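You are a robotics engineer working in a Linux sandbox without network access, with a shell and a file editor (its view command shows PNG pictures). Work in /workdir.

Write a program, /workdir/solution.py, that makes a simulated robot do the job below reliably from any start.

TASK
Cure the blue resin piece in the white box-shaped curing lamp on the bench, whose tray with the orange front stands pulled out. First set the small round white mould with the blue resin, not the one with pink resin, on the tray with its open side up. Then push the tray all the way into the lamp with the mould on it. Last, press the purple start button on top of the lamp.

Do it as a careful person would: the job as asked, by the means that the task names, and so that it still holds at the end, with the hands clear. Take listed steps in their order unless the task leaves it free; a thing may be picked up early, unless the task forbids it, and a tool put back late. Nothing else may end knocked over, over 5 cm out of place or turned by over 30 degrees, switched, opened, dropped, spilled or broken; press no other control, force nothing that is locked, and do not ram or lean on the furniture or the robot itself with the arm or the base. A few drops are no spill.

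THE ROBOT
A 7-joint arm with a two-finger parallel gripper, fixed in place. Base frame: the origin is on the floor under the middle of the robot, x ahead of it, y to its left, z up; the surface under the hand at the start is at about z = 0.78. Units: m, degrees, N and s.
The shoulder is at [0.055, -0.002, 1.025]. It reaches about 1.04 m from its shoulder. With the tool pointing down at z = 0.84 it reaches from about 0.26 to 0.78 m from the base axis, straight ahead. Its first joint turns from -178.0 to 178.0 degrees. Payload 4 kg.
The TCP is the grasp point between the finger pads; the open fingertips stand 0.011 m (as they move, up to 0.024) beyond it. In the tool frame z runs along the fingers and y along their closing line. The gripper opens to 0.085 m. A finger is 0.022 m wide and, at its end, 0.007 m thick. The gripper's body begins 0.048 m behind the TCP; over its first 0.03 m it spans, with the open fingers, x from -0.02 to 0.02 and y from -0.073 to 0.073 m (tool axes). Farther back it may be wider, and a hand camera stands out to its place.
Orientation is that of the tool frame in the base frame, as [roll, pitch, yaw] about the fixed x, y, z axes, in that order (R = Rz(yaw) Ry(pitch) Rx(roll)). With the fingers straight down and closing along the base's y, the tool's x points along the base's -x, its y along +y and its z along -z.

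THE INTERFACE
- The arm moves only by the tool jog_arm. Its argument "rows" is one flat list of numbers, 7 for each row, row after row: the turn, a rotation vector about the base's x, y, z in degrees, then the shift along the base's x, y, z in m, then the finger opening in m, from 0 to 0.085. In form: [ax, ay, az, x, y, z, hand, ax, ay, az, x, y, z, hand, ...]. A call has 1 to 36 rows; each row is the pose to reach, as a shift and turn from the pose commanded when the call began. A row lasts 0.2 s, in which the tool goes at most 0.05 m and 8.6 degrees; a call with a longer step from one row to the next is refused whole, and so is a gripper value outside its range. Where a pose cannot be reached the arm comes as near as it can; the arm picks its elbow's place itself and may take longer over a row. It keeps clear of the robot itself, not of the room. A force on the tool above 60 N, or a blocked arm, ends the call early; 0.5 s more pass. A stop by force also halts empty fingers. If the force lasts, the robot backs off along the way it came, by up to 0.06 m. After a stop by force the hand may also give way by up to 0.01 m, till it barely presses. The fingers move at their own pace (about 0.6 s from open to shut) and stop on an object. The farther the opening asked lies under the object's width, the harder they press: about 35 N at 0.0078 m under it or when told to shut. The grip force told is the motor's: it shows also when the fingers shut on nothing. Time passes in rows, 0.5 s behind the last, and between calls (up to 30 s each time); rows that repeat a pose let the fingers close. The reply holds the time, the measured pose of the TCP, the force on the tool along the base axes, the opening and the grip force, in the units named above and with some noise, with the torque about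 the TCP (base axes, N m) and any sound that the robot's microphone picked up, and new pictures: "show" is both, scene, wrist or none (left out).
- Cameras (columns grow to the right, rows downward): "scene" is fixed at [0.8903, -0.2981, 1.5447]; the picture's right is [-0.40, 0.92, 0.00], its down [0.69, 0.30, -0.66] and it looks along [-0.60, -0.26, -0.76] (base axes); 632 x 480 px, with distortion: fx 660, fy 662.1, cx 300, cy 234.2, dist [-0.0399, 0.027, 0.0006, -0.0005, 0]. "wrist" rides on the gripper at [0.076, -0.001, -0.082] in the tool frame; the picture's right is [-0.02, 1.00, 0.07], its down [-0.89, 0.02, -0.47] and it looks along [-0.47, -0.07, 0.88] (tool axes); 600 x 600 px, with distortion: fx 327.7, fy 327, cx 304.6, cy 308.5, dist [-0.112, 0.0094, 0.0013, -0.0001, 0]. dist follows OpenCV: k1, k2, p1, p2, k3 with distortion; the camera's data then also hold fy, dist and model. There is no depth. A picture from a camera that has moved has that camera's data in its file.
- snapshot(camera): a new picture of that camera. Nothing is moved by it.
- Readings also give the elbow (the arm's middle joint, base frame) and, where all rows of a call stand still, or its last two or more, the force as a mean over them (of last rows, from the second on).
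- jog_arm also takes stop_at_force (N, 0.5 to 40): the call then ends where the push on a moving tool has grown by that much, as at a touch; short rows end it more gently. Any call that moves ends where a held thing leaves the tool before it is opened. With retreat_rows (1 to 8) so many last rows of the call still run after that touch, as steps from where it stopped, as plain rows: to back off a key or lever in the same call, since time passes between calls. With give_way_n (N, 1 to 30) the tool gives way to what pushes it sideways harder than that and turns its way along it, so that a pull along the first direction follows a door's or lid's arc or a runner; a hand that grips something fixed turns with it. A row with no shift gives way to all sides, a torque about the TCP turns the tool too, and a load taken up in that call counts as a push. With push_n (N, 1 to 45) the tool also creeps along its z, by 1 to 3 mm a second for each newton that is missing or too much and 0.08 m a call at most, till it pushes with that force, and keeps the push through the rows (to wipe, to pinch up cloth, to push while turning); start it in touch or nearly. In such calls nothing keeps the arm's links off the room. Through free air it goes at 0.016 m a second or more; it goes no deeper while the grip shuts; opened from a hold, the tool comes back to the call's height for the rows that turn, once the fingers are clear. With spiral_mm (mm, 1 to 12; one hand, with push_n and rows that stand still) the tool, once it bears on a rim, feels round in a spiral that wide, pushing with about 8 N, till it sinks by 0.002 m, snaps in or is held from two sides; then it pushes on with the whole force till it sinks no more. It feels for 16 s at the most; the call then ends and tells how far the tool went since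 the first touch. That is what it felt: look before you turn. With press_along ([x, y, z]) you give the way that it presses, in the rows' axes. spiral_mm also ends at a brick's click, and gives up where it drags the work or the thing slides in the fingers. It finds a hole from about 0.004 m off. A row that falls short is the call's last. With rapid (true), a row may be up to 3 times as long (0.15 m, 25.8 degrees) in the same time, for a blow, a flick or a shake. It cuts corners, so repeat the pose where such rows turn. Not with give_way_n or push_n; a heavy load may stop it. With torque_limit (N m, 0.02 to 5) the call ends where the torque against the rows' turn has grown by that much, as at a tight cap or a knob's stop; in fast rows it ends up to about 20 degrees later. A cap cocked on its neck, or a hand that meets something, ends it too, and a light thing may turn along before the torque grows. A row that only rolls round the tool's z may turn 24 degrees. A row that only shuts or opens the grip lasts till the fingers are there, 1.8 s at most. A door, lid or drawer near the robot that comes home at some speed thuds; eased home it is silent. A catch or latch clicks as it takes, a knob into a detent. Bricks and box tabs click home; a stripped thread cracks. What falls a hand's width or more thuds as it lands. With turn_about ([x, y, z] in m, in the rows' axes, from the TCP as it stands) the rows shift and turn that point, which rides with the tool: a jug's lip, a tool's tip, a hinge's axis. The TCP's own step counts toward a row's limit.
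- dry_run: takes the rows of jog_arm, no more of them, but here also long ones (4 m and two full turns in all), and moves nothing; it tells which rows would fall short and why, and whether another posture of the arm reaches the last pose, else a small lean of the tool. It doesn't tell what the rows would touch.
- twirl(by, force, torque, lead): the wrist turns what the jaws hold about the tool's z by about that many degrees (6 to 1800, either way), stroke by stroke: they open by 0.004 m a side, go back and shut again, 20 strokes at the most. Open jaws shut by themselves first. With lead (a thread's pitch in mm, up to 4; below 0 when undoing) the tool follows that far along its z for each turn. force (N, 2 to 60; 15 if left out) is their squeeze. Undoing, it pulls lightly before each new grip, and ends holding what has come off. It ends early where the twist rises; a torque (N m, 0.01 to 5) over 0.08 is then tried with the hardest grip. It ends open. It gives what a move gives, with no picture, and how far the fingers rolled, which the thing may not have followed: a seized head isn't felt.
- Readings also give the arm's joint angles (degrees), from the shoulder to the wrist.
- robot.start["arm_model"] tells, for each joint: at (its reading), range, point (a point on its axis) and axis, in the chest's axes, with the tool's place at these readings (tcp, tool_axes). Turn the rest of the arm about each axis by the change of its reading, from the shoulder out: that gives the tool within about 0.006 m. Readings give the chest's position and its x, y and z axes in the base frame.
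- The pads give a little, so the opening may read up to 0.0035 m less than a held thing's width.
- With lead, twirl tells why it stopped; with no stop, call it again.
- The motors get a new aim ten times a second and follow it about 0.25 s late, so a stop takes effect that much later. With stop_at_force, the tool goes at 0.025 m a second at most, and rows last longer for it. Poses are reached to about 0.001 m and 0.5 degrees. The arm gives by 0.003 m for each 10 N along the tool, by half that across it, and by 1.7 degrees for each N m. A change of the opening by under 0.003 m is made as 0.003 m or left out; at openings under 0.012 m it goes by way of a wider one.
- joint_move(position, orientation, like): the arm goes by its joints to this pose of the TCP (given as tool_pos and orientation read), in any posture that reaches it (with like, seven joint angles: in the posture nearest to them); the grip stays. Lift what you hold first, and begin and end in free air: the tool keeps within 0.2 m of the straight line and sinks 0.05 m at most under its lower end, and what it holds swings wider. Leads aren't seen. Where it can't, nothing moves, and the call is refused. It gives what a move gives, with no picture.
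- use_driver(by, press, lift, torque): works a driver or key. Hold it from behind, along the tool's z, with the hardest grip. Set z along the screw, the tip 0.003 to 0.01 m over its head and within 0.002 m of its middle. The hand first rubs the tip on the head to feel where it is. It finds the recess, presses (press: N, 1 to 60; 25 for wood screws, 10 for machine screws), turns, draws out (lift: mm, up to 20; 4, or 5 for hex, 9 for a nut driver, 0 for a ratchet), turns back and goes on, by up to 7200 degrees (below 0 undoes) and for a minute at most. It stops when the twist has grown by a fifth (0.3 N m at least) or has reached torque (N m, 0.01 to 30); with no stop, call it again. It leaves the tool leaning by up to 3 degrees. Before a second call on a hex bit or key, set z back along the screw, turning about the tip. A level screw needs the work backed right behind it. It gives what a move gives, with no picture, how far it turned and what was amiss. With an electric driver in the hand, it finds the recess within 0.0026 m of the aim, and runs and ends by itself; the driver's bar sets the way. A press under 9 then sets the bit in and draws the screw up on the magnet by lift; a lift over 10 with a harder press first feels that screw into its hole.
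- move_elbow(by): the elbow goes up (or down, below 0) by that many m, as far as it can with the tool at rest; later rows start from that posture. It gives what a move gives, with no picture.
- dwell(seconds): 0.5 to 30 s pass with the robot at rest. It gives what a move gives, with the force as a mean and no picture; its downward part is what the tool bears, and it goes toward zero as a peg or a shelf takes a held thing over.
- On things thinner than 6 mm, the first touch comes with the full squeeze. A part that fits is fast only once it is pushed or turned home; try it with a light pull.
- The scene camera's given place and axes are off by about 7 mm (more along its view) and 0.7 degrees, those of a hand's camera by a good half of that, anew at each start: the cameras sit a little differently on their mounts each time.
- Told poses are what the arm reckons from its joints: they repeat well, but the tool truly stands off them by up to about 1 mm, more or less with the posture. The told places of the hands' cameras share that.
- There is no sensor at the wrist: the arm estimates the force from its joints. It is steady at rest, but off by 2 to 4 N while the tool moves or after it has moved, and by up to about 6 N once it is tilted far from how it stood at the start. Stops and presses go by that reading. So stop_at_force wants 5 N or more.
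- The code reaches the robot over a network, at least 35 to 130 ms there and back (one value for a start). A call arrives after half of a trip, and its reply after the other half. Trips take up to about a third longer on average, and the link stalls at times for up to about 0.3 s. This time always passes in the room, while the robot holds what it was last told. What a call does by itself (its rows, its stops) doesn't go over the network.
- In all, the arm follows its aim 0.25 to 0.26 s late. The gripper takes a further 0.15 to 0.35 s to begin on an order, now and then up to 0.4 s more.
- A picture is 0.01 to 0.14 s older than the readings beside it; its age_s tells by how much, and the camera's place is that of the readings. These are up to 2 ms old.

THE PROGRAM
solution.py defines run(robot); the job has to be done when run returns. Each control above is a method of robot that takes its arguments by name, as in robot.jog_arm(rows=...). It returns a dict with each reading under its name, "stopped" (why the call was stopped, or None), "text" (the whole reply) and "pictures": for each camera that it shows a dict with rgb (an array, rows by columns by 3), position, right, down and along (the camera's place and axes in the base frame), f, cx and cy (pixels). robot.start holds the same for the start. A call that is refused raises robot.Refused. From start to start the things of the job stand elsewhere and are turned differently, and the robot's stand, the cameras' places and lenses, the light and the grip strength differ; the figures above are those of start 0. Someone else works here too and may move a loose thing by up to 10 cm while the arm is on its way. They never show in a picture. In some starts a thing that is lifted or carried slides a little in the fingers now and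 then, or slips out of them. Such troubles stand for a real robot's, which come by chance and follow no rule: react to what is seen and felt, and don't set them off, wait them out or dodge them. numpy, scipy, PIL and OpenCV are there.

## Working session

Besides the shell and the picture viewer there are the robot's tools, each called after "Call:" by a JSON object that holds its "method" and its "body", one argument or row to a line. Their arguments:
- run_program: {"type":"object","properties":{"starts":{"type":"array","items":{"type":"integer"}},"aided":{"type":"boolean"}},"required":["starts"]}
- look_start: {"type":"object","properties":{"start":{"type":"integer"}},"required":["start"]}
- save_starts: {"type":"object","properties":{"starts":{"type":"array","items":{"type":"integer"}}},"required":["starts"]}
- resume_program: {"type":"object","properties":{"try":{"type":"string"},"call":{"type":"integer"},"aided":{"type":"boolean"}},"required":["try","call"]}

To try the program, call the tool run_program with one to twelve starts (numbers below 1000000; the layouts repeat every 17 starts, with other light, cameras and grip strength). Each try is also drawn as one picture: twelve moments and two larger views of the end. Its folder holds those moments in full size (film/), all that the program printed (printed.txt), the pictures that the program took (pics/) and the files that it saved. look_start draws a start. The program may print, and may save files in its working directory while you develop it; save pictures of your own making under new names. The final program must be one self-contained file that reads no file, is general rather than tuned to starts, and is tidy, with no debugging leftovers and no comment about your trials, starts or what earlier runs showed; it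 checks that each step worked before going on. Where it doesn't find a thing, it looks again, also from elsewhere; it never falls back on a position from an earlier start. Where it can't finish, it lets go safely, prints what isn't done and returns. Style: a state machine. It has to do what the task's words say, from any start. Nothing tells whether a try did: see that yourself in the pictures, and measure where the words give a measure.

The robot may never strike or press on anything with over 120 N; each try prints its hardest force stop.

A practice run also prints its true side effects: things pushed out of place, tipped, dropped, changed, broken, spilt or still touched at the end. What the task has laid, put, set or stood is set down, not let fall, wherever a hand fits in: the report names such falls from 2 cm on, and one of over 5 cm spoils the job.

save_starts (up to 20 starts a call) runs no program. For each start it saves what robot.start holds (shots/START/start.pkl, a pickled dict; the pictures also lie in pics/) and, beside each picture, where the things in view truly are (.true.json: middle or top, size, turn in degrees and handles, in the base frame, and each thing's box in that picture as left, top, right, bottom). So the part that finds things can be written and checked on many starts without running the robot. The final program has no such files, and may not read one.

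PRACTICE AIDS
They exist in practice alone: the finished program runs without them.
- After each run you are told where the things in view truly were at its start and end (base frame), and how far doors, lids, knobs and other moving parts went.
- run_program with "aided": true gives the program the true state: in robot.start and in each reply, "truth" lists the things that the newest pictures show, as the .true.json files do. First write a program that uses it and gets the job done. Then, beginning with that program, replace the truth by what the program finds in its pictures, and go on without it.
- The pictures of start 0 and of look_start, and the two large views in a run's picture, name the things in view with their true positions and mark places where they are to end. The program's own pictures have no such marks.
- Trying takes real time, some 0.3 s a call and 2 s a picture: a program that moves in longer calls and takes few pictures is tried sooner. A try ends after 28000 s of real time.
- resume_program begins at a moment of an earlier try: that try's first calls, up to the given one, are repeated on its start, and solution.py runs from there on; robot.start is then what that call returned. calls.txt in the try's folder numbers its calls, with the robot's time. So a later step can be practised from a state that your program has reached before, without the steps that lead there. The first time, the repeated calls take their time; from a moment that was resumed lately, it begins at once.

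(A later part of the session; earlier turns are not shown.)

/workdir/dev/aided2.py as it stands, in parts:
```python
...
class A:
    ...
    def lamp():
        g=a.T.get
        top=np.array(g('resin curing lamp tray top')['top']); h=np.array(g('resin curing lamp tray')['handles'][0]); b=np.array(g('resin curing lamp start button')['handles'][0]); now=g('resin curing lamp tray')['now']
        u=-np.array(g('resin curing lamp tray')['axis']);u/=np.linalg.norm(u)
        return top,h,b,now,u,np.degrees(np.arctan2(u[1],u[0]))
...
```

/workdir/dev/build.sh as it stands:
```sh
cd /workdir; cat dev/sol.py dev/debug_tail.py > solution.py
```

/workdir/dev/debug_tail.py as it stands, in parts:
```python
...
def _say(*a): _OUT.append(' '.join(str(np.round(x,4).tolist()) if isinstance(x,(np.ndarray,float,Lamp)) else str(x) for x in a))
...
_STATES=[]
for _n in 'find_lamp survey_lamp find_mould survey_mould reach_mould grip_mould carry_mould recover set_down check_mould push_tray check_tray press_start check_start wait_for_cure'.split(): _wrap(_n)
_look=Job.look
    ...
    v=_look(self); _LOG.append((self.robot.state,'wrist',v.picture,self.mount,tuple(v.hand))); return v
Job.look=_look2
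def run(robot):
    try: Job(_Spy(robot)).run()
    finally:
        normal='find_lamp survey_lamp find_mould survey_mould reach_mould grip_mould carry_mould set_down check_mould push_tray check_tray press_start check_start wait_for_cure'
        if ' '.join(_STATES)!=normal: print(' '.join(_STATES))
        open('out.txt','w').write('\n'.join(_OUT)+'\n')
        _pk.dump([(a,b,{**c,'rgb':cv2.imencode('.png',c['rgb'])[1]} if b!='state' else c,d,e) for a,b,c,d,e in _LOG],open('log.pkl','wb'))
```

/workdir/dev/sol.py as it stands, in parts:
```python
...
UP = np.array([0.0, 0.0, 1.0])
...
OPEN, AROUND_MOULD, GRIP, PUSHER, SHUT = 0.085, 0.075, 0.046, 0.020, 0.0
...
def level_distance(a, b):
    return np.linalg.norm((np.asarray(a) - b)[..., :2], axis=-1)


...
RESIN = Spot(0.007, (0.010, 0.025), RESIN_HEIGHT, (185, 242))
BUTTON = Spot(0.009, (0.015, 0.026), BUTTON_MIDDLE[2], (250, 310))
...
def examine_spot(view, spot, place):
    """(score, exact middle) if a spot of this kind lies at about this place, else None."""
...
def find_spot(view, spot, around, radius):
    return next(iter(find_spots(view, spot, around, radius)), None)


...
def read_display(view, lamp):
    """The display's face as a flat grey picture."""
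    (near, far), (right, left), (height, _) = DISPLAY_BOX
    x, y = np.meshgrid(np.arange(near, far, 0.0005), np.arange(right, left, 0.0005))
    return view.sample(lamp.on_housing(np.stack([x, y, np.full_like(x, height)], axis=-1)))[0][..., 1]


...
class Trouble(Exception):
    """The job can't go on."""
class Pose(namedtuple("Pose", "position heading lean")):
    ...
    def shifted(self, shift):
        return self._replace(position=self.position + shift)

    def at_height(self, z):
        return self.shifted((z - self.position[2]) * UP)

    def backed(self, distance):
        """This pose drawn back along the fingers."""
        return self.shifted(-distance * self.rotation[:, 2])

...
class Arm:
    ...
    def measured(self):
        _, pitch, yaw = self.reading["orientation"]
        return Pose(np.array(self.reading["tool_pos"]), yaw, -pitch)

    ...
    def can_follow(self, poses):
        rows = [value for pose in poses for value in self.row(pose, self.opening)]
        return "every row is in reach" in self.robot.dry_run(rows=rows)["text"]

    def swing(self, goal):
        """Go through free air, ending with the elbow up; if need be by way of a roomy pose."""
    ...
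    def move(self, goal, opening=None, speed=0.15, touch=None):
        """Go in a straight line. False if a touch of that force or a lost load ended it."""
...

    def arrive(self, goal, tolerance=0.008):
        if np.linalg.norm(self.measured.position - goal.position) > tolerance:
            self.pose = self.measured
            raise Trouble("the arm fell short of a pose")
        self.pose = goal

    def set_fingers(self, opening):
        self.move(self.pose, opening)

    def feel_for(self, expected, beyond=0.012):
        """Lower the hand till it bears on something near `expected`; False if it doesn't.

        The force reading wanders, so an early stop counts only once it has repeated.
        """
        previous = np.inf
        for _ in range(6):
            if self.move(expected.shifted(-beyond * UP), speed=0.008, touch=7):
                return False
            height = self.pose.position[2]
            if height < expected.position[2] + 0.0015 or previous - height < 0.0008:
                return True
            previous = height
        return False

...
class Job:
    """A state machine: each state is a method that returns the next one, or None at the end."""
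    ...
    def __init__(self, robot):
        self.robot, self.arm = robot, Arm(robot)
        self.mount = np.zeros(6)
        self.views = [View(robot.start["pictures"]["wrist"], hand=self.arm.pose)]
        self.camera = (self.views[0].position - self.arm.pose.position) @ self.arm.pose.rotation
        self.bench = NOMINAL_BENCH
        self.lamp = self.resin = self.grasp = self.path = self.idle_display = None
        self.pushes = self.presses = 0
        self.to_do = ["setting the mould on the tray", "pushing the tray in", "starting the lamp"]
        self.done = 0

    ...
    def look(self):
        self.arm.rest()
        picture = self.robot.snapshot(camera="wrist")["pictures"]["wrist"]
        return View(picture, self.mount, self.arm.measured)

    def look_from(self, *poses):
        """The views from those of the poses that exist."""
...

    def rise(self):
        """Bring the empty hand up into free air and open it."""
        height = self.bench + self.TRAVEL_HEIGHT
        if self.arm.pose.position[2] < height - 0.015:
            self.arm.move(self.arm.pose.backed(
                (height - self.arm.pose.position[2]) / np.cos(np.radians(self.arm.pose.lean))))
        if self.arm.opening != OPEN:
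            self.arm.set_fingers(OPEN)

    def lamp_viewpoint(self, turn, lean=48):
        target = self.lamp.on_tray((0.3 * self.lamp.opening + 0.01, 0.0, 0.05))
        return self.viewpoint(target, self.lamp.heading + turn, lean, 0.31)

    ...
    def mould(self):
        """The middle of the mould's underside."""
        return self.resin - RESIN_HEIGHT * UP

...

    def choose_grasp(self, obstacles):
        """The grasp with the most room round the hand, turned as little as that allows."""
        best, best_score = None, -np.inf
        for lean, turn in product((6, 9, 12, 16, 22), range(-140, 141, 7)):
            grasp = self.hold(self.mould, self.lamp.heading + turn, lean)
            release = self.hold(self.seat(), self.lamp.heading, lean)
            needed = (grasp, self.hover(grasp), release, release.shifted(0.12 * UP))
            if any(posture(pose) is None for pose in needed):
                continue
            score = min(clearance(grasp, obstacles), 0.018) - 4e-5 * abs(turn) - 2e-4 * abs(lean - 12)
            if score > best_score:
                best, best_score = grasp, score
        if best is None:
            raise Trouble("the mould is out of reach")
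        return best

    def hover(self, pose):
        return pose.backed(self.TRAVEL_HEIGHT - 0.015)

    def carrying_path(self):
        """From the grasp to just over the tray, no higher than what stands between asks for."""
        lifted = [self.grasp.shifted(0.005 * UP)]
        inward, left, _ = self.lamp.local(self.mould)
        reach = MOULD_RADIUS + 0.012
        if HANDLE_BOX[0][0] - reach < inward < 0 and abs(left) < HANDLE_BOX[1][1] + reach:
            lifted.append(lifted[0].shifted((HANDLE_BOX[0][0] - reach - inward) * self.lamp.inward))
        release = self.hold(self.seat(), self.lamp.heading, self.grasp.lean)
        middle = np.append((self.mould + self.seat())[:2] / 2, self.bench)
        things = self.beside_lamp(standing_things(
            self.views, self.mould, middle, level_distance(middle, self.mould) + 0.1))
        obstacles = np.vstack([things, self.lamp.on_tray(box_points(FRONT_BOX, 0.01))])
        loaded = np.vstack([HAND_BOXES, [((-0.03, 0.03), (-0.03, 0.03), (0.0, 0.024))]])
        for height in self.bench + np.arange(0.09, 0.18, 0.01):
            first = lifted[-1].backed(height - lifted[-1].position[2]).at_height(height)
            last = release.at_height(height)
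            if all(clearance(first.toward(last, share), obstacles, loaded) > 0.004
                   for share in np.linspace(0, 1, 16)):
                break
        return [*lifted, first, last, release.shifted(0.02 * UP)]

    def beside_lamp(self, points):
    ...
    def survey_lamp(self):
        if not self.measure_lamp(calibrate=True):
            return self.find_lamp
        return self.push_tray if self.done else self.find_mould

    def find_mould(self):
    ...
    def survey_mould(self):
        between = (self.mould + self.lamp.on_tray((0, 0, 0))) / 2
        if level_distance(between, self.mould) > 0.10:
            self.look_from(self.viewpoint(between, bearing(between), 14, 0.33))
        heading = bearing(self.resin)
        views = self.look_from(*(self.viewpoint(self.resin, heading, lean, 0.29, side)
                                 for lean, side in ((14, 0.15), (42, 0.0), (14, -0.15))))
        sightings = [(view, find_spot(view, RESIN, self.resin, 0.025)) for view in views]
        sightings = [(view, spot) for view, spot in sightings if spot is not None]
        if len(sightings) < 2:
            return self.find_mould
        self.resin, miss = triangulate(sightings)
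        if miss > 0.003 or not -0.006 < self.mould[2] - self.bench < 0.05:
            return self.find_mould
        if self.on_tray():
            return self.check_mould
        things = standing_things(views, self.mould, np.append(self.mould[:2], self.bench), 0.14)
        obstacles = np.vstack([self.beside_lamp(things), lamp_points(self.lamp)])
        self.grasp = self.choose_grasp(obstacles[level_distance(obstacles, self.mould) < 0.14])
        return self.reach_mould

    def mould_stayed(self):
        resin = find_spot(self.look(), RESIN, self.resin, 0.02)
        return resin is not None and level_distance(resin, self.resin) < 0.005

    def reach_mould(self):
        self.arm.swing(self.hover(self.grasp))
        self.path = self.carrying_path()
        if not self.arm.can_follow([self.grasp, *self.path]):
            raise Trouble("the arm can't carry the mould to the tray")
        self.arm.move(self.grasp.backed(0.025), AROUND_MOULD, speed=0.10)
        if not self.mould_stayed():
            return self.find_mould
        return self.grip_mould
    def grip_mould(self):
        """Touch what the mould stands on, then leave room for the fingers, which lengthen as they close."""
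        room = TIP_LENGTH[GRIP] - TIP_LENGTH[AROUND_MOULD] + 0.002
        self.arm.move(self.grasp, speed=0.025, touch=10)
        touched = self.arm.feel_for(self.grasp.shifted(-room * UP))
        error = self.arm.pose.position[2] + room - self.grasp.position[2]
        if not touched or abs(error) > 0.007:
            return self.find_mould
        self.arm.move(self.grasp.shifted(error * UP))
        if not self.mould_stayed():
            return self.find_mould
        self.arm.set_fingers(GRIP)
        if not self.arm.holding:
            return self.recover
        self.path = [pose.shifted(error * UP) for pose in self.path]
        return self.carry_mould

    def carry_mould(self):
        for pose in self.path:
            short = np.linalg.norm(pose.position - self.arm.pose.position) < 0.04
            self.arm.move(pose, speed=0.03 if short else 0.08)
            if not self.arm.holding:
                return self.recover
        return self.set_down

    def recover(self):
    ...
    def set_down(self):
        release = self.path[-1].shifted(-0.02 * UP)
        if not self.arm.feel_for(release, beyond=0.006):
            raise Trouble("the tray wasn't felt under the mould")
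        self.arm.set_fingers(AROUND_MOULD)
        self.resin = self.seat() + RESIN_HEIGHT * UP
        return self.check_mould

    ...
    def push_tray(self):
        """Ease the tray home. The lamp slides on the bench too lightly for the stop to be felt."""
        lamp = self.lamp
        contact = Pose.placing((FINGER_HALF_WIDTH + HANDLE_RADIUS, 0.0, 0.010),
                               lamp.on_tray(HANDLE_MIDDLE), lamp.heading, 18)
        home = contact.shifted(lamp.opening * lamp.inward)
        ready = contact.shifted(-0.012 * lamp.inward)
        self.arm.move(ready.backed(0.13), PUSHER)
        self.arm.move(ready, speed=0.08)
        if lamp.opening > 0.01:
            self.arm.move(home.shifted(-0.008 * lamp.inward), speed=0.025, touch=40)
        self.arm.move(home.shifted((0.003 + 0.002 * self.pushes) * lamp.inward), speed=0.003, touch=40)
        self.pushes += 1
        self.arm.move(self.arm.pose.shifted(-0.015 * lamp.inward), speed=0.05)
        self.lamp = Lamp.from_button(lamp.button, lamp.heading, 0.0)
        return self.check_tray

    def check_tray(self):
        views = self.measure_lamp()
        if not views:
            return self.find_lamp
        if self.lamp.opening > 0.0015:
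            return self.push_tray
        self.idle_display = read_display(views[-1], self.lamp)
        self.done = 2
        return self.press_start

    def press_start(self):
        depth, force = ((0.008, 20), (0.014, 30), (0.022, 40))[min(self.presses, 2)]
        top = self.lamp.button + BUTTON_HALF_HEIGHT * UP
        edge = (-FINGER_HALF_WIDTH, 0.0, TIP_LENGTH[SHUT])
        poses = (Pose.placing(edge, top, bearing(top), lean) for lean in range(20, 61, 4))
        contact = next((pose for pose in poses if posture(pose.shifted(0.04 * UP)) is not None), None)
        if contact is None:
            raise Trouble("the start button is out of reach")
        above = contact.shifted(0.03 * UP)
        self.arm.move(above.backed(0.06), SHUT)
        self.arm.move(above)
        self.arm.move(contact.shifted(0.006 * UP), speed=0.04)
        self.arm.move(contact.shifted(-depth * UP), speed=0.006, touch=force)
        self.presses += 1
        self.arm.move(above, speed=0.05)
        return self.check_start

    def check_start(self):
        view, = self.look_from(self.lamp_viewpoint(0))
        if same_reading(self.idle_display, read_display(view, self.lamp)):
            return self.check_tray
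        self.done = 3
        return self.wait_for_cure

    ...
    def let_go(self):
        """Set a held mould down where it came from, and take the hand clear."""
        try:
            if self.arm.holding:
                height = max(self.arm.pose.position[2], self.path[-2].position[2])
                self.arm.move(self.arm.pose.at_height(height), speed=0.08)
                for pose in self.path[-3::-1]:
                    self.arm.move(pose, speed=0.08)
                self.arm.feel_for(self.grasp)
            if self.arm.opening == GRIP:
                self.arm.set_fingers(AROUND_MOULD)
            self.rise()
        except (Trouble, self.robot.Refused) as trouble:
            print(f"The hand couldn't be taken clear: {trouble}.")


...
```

```bash
cd /workdir && cut -c1-220 runs/009_start9/out.txt; grep -B2 -A2 thud runs/009_start11/out.txt runs/009_start8/out.txt | cut -c1-250
```

```text
STATE find_lamp
   joint 6.1 [0.3273, -0.4273, 1.0643] F [-0.2, -0.4, -0.1] w 0.0851 0.0 [-64, 3, -6, 116, 0, 20, 0]   
STATE survey_lamp
   joint 13.6 [0.2745, -0.5595, 0.9697] F [-0.1, -0.4, 0.9] w 0.0851 0.0 [-92, 38, -1, 87, -57, 60, 112]   
   joint 19.2 [0.3378, -0.4485, 1.0141] F [-0.5, 0.9, -0.6] w 0.0851 0.1 [-61, 11, 2, 116, -29, 17, 37]   
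   joint 23.0 [0.3893, -0.5123, 1.0277] F [-0.3, -1.0, 0.5] w 0.0851 0.0 [-59, 28, 0, 76, -3, 56, 9]   
   joint 31.0 [0.4585, -0.4056, 0.9703] F [-0.8, -0.2, -1.4] w 0.0851 0.1 [-21, 30, 3, 103, 65, 47, -114]   
  lamp [0.431, -0.5629, 0.7735, -49.3122, 0.1259] button [0.4892, -0.7225, 0.8607] mount [-0.004, -0.0014, -0.0097, -0.0033, -0.0028, -0.0031]
STATE find_mould
   REFUSED joint_move it found no way there; nothing moved
   joint 39.6 [0.3476, -0.3464, 1.1049] F [0.8, -1.5, -1.5] w 0.0851 0.0 [-52, 15, -2, 78, 0, 82, 0]   
   REFUSED joint_move it found no way there; nothing moved
   jog_a 42.5 [0.2047, -0.2494, 1.0771] F [-0.7, -0.3, 0.2] w 0.0851 0.0 [-32, -20, 18, 120, 11, 59, -13]   
   REFUSED joint_move it found no way there; nothing moved
   joint 46.4 [0.2468, -0.4098, 1.1048] F [0.9, -0.5, -0.8] w 0.0851 0.0 [-64, 15, 3, 78, -1, 82, 1]   
   REFUSED joint_move it found no way there; nothing moved
   jog_a 49.7 [0.1315, -0.2237, 1.0129] F [0.7, -0.1, -0.1] w 0.0851 0.1 [-99, -20, -16, 129, -10, 56, 16]   
STATE survey_mould
   joint 53.5 [0.2532, -0.3612, 1.0009] F [-0.4, 0.2, 0.3] w 0.0851 0.0 [-62, 7, 0, 109, 0, 49, 0]   
   joint 57.8 [0.2755, -0.1841, 0.9732] F [1.0, -0.6, -0.3] w 0.0851 0.1 [-33, -6, -2, 128, 12, 47, -48]   
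   REFUSED joint_move it found no way there; nothing moved
   joint 62.2 [0.3169, -0.3694, 1.1048] F [-1.0, -0.7, 0.9] w 0.0851 0.0 [-53, 15, 3, 78, -1, 82, 1]   
   REFUSED joint_move it found no way there; nothing moved
   jog_a 65.8 [0.1315, -0.227, 1.0131] F [0.3, -1.2, -0.1] w 0.0851 0.0 [-31, -22, 26, 130, 16, 58, -22]   
   joint 71.3 [-0.0099, -0.2773, 0.973] F [0.4, -0.1, -0.6] w 0.0851 0.2 [-110, -5, 4, 128, -12, 47, 50]   
  mould [0.1606, -0.3087, 0.7767] grasp (-28, 12)
STATE reach_mould
   joint 74.3 [0.1263, -0.2896, 0.9722] F [0.4, -1.0, 0.2] w 0.0851 0.0 [-94, -1, -6, 124, -13, 52, 68]   
   dry every row is in reach
   jog_a 77.0 [0.1534, -0.3042, 0.8259] F [0.4, -0.2, -1.1] w 0.0752 0.1 [-90, 22, -9, 135, -20, 17, 72]   
  carry height 0.1
STATE grip_mould
   jog_a 79.8 [0.1573, -0.3071, 0.8014] F [0.3, -1.2, -0.7] w 0.0752 0.1 [-92, 27, -12, 136, -22, 11, 74]   
   jog_a 82.7 [0.1579, -0.3074, 0.7894] F [0.3, 0.5, 1.0] w 0.0752 0.2 [-92, 29, -14, 136, -22, 8, 74] stopped in row 11: the force on the tool changed by as much as was ask  
   jog_a 83.4 [0.158, -0.3069, 0.7975] F [0.3, -0.3, -0.2] w 0.0752 0.0 [-92, 28, -13, 136, -22, 10, 74]   
   jog_a 85.6 [0.1579, -0.307, 0.7979] F [0.0, -0.8, 1.7] w 0.052 18.2 [-92, 27, -13, 136, -22, 10, 74]   
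STATE carry_mould
   jog_a 86.4 [0.158, -0.3067, 0.8021] F [0.3, -1.0, -0.2] w 0.052 18.5 [-92, 27, -12, 136, -22, 11, 73]   
   jog_a 87.9 [0.1454, -0.3002, 0.8696] F [-0.7, -1.5, -1.2] w 0.052 17.6 [-91, 14, -8, 133, -18, 28, 71]   
   jog_a 94.4 [0.4762, -0.616, 0.8697] F [0.2, -1.0, -1.0] w 0.052 18.4 [-54, 61, 10, 39, -11, 68, 12]   
   jog_a 95.5 [0.4766, -0.6158, 0.8242] F [-0.3, -1.0, -0.4] w 0.052 17.9 [-54, 63, 9, 43, -11, 62, 12]   
STATE set_down
   jog_a 99.2 [0.4772, -0.6162, 0.8086] F [0.1, -1.3, 0.5] w 0.052 18.7 [-54, 64, 9, 43, -11, 61, 12] stopped in row 16: the force on the tool changed by as much as was ask  
   jog_a 101.0 [0.477, -0.6162, 0.8087] F [0.2, -1.0, 0.3] w 0.052 18.5 [-54, 64, 9, 43, -11, 61, 12] stopped in row 6: the force on the tool changed by as much as was aske  
   jog_a 102.2 [0.477, -0.6162, 0.8086] F [0.4, -1.6, -0.4] w 0.0747 0.1 [-54, 64, 9, 43, -11, 61, 12]   
STATE check_mould
   jog_a 103.9 [0.4547, -0.5904, 0.9626] F [-1.0, -0.4, -0.9] w 0.0747 0.1 [-54, 52, 10, 42, -10, 75, 12]   
   jog_a 105.1 [0.455, -0.5905, 0.963] F [-0.7, -0.7, -0.2] w 0.0849 0.2 [-54, 52, 10, 41, -10, 75, 12]   
   joint 111.0 [0.285, -0.5399, 0.9632] F [-1.0, -0.1, 1.0] w 0.0849 0.1 [-90, 33, -1, 99, -64, 50, 114]   
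   joint 124.5 [0.4246, -0.4164, 0.9637] F [-1.1, -1.1, -0.2] w 0.0849 0.0 [-29, 24, 2, 115, 82, 34, -119]   
   joint 134.6 [0.3378, -0.4585, 1.0074] F [-0.3, 0.4, -0.6] w 0.0849 0.1 [-66, 13, -1, 115, -36, 17, 46]   
  lamp [0.4319, -0.5643, 0.774, -49.3687, 0.1235] button [0.4883, -0.7221, 0.8612] mount [-0.004, -0.0014, -0.0097, -0.0033, -0.0028, -0.0031]
  mould [0.4776, -0.6169, 0.7852] grasp (-28, 12)
STATE push_tray
   jog_a 137.7 [0.3701, -0.4917, 0.9376] F [-0.8, -1.4, -0.3] w 0.0196 0.2 [-49, 31, 17, 90, -18, 44, 24]   
   jog_a 140.0 [0.3958, -0.5226, 0.8141] F [-0.1, -0.1, -0.4] w 0.0196 0.1 [-52, 45, 12, 88, -23, 31, 28]   
   jog_a 145.8 [0.478, -0.6191, 0.8139] F [-0.7, 0.7, -2.3] w 0.0196 0.5 [-51, 60, 16, 54, -21, 50, 19]   
   jog_a 150.1 [0.4853, -0.6267, 0.8136] F [-2.6, 2.9, -0.2] w 0.0196 0.0 [-51, 62, 16, 50, -21, 52, 18]   
   jog_a 151.0 [0.4764, -0.6155, 0.8137] F [0.7, -0.7, -0.2] w 0.0196 0.1 [-51, 60, 16, 56, -21, 49, 19]   
STATE check_tray
   jog_a 152.8 [0.4442, -0.5789, 0.9636] F [0.0, -0.7, -0.5] w 0.0196 0.1 [-50, 44, 17, 59, -18, 61, 18]   
   jog_a 154.1 [0.4445, -0.579, 0.9641] F [0.0, -0.9, 0.3] w 0.0851 0.0 [-50, 44, 17, 59, -18, 61, 18]   
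   joint 159.1 [0.3419, -0.6057, 0.9639] F [-1.0, 0.9, -0.3] w 0.0851 0.1 [-84, 40, -1, 84, -60, 49, 103]   
   joint 171.3 [0.4813, -0.4827, 0.9638] F [-0.5, -0.3, -2.5] w 0.0851 0.0 [-33, 32, 2, 100, 72, 32, -104]   
   joint 180.1 [0.4075, -0.54, 0.9735] F [-1.7, 0.7, 0.2] w 0.0851 0.1 [-61, 28, -1, 99, -26, 16, 34]   
  lamp [0.5131, -0.6576, 0.7749, -49.4085, 0.0004] button [0.4892, -0.722, 0.8621] mount [-0.004, -0.0014, -0.0097, -0.0033, -0.0028, -0.0031]
STATE press_start
   jog_a 183.1 [0.4708, -0.692, 0.9716] F [-0.2, -0.6, -0.9] w 0.0 28.3 [-53, 52, 18, 47, -20, 51, 9]   
   jog_a 184.3 [0.4878, -0.719, 0.9208] F [-0.8, 0.9, -1.1] w 0.0 28.5 [-54, 60, 18, 41, -20, 49, 8]   
   jog_a 185.7 [0.4875, -0.719, 0.8965] F [-1.3, -0.8, 0.3] w 0.0 28.5 [-54, 61, 18, 43, -21, 46, 9]   
   jog_a 188.6 [0.4876, -0.7193, 0.8868] F [-0.7, 1.2, 4.5] w 0.0 28.9 [-54, 61, 17, 44, -21, 44, 10]  click 
   jog_a 190.0 [0.487, -0.7186, 0.9202] F [-0.4, -0.5, -0.6] w 0.0 29.0 [-54, 60, 18, 41, -20, 49, 8]   
STATE check_start
   jog_a 190.9 [0.473, -0.6952, 0.9654] F [0.2, -0.9, -1.0] w 0.0 28.5 [-53, 53, 18, 48, -19, 50, 9]   
   jog_a 192.4 [0.4731, -0.6953, 0.9648] F [0.0, -1.6, -0.3] w 0.0851 0.1 [-53, 53, 18, 47, -19, 50, 9]   
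   joint 195.4 [0.4088, -0.5397, 0.9745] F [-0.8, -0.7, -0.2] w 0.0851 0.1 [-62, 27, -1, 99, -26, 15, 34]   
STATE wait_for_cure
runs/009_start11/out.txt-   jog_a 117.5 [0.4389, -0.4509, 0.8174] F [0.6, -0.1, -0.5] w 0.0195 0.1 [-47, 41, 6, 95, -15, 26, 20]   
runs/009_start11/out.txt-   jog_a 123.3 [0.53, -0.5368, 0.8178] F [-1.9, 1.9, 0.1] w 0.0195 0.1 [-45, 55, 10, 64, -14, 44, 15]   
runs/009_start11/out.txt:   jog_a 127.6 [0.5364, -0.5432, 0.8175] F [-1.5, 5.5, -1.0] w 0.0195 0.1 [-45, 56, 10, 61, -14, 46, 15]  thud 
runs/009_start11/out.txt-   jog_a 128.7 [0.5278, -0.5345, 0.8183] F [2.3, -1.0, -0.2] w 0.0195 0.0 [-45, 54, 9, 66, -14, 43, 15]   
runs/009_start11/out.txt-STATE check_tray
--
runs/009_start8/out.txt-   jog_a 126.3 [0.4775, -0.4064, 0.8189] F [-0.2, -0.6, 0.2] w 0.0195 0.0 [-42, 40, 5, 97, -11, 25, 14]   
runs/009_start8/out.txt-   jog_a 132.1 [0.5758, -0.4892, 0.8182] F [-1.9, 3.4, -3.8] w 0.0195 0.6 [-41, 55, 7, 65, -10, 43, 10]   
runs/009_start8/out.txt:   jog_a 136.5 [0.5835, -0.4962, 0.8178] F [-1.6, 3.9, -1.8] w 0.0195 0.0 [-41, 56, 7, 62, -10, 44, 10]  thud 
runs/009_start8/out.txt-   jog_a 137.4 [0.5735, -0.4873, 0.8192] F [-1.9, 0.5, -1.8] w 0.0195 0.1 [-41, 54, 7, 66, -10, 42, 10]   
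runs/009_start8/out.txt-STATE check_tray
```

View /workdir/runs/009_start9/film.png

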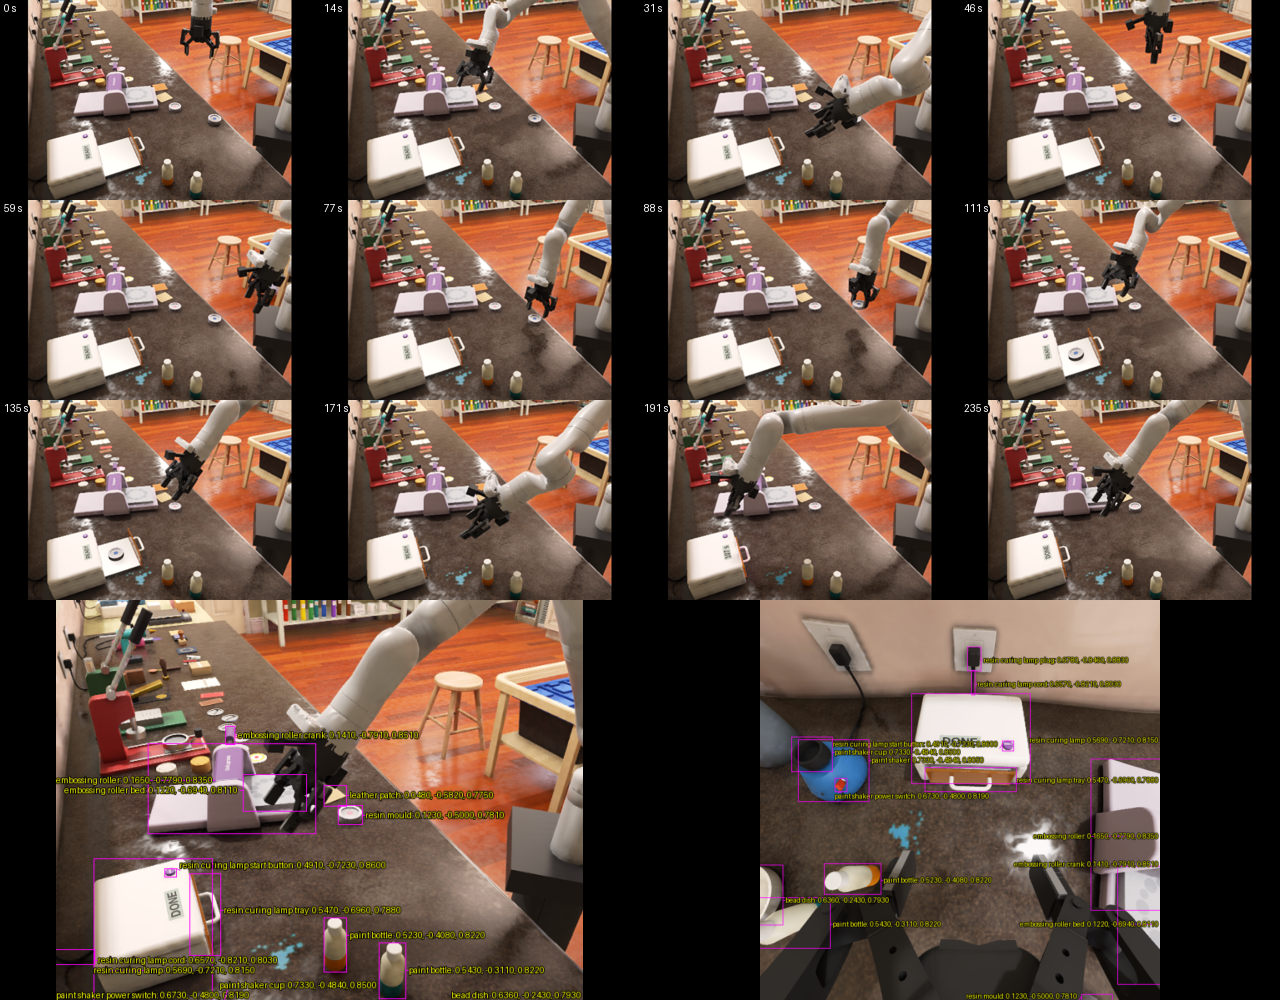

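```bash
cd /workdir && cp dev/sol.py dev/sol_v9.py && python - <<'EOF'
p='dev/sol.py'; s=open(p).read()
def rep(a,b):
    global s
    assert s.count(a)==1,(s.count(a),a)
    s=s.replace(a,b)

# feel_for: a lost load ends it
rep('''        previous = np.inf
        for _ in range(6):
            if self.move(expected.shifted(-beyond * UP), speed=0.008, touch=7):
                return False
''','''        previous, loaded = np.inf, self.holding
        for _ in range(6):
            if self.move(expected.shifted(-beyond * UP), speed=0.008, touch=7) or self.holding != loaded:
                return False
''')

rep('''        self.lamp = self.resin = self.grasp = self.path = self.idle_display = None
''','''        self.lamp = self.resin = self.grasp = self.watch_pose = self.idle_display = None
        self.grasps, self.path = [], []
''')

rep('''    def choose_grasp(self, obstacles):
        """The grasp with the most room round the hand, turned as little as that allows."""
        best, best_score = None, -np.inf
''','''    def rank_grasps(self, obstacles):
        """The grasps in reach, first those with room round the hand that need little turning."""
        scored = []
''')
rep('''            if score > best_score:
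                best, best_score = grasp, score
        if best is None:
            raise Trouble("the mould is out of reach")
        return best
''','''            scored.append((score, grasp))
        return [grasp for _, grasp in sorted(scored, key=lambda entry: -entry[0])]
''')
rep('''        self.grasp = self.choose_grasp(obstacles[level_distance(obstacles, self.mould) < 0.14])
        return self.reach_mould

    def mould_stayed(self):
        resin = find_spot(self.look(), RESIN, self.resin, 0.02)
        return resin is not None and level_distance(resin, self.resin) < 0.005

    def reach_mould(self):
        self.arm.swing(self.hover(self.grasp))
        self.path = self.carrying_path()
        if not self.arm.can_follow([self.grasp, *self.path]):
            raise Trouble("the arm can't carry the mould to the tray")
        self.arm.move(self.grasp.backed(0.025), AROUND_MOULD, speed=0.10)
        if not self.mould_stayed():
''','''        self.grasps = self.rank_grasps(obstacles[level_distance(obstacles, self.mould) < 0.14])
        return self.reach_mould

    def reach_mould(self):
        if not self.grasps:
            raise Trouble("the arm can't take the mould to the tray")
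        self.grasp = self.grasps[0]
        self.arm.swing(self.hover(self.grasp))
        self.path = self.carrying_path()
        if not self.arm.can_follow([self.grasp, *self.path]):
            self.grasps = [other for other in self.grasps if other.lean != self.grasp.lean
                           or abs(other.heading - self.grasp.heading) > 30]
            return self.reach_mould
        self.arm.move(self.grasp.backed(0.025), AROUND_MOULD, speed=0.10)
        if not self.still_at(RESIN, self.resin):
''')
rep('''        self.arm.move(self.grasp.shifted(error * UP))
        if not self.mould_stayed():
''','''        self.arm.move(self.grasp.shifted(error * UP))
        if not self.still_at(RESIN, self.resin):
''')
rep('''    def rise(self):
''','''    def still_at(self, spot, place):
        """Whether a new picture shows this spot where it was measured."""
        seen = find_spot(self.look(), spot, place, 0.02)
        return seen is not None and level_distance(seen, place) < 0.7 * spot.radius

    def rise(self):
''')
rep('''        return self.push_tray if self.done else self.find_mould
''','''        return self.check_tray if self.done else self.find_mould
''')
rep('''        return [*lifted, first, last, release.shifted(0.02 * UP)]
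''','''        return [*lifted, first, last, release]
''')
rep('''        """From the grasp to just over the tray, no higher than what stands between asks for."""
''','''        """From the grasp to the tray, no higher than what stands between asks for."""
''')
rep('''        for pose in self.path:
            short = np.linalg.norm(pose.position - self.arm.pose.position) < 0.04
            self.arm.move(pose, speed=0.03 if short else 0.08)
            if not self.arm.holding:
                return self.recover
        return self.set_down
''','''        for pose in self.path[:-1]:
            if not self.arm.carry(pose):
                return self.recover
        return self.set_down if self.still_at(BUTTON, self.lamp.button) else self.put_back

    def put_back(self):
        """The tray isn't where it was measured: return the mould to where it stood."""
        lifted = self.arm.pose.at_height(self.path[-2].position[2])
        if all(self.arm.carry(pose) for pose in (lifted, *self.path[-3::-1])):
            self.arm.feel_for(self.grasp)
        self.arm.set_fingers(AROUND_MOULD)
        return self.find_lamp
''')
rep('''        release = self.path[-1].shifted(-0.02 * UP)
        if not self.arm.feel_for(release, beyond=0.006):
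            raise Trouble("the tray wasn't felt under the mould")
        self.arm.set_fingers(AROUND_MOULD)
''','''        release = self.path[-1]
        if not (self.arm.carry(release.shifted(0.025 * UP)) and self.arm.feel_for(release, beyond=0.006)):
            return self.put_back if self.arm.holding else self.recover
        self.arm.set_fingers(AROUND_MOULD)
''')
rep('''    def arrive(self, goal, tolerance=0.008):
''','''    def carry(self, goal):
        """Go gently with the mould. False if it is no longer held."""
        if self.holding:
            short = np.linalg.norm(goal.position - self.pose.position) < 0.04
            self.move(goal, speed=0.03 if short else 0.08)
        return self.holding

    def arrive(self, goal, tolerance=0.008):
''')
rep('''        self.arm.move(ready.backed(0.13), PUSHER)
        self.arm.move(ready, speed=0.08)
''','''        self.arm.move(ready.backed(0.13), PUSHER)
        if not self.pushes and not self.still_at(RESIN, self.resin):
            self.done = 0
            return self.check_mould
        self.arm.move(ready, speed=0.08)
''')
rep('''        self.idle_display = read_display(views[-1], self.lamp)
''','''        self.watch_pose, self.idle_display = self.arm.pose, read_display(views[-1], self.lamp)
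''')
rep('''        self.arm.move(above.backed(0.06), SHUT)
        self.arm.move(above)
''','''        self.arm.move(above.backed(0.06))
        if not self.still_at(BUTTON, self.lamp.button):
            return self.check_tray
        self.arm.set_fingers(SHUT)
        self.arm.move(above)
''')
rep('''        view, = self.look_from(self.lamp_viewpoint(0))
''','''        view, = self.look_from(self.watch_pose)
''')
rep('''            if self.arm.holding:
                height = max(self.arm.pose.position[2], self.path[-2].position[2])
                self.arm.move(self.arm.pose.at_height(height), speed=0.08)
                for pose in self.path[-3::-1]:
                    self.arm.move(pose, speed=0.08)
                self.arm.feel_for(self.grasp)
            if self.arm.opening == GRIP:
                self.arm.set_fingers(AROUND_MOULD)
            self.rise()
''','''            if self.arm.opening == GRIP:
                self.put_back()
            self.rise()
''')
open(p,'w').write(s)

p='dev/debug_tail.py'; s=open(p).read()
rep("carry_mould recover set_down check_mould push_tray check_tray press_start check_start wait_for_cure'.split()","carry_mould put_back recover set_down check_mould push_tray check_tray press_start check_start wait_for_cure'.split()")
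rep("Job.look=_look2\n","""Job.look=_look2
def _still(self,spot,place):
    v=self.look(); seen=find_spot(v,spot,place,0.02); ex=None if seen is None else examine_spot(v,spot,seen)
    _say('   still', 'BUTTON' if spot is BUTTON else 'RESIN', None if seen is None else float(level_distance(seen,place)), ex and float(ex[0]))
    return seen is not None and level_distance(seen, place) < 0.7 * spot.radius
Job.still_at=_still
def same_reading(first, second):
    c=float(cv2.matchTemplate(first, second[6:-6, 6:-6], cv2.TM_CCOEFF_NORMED).max()); _say('   display',c); return c>0.93
""")
open(p,'w').write(s)
EOF
sh dev/build.sh && python -c "import solution"
```

```text
(no output)
```

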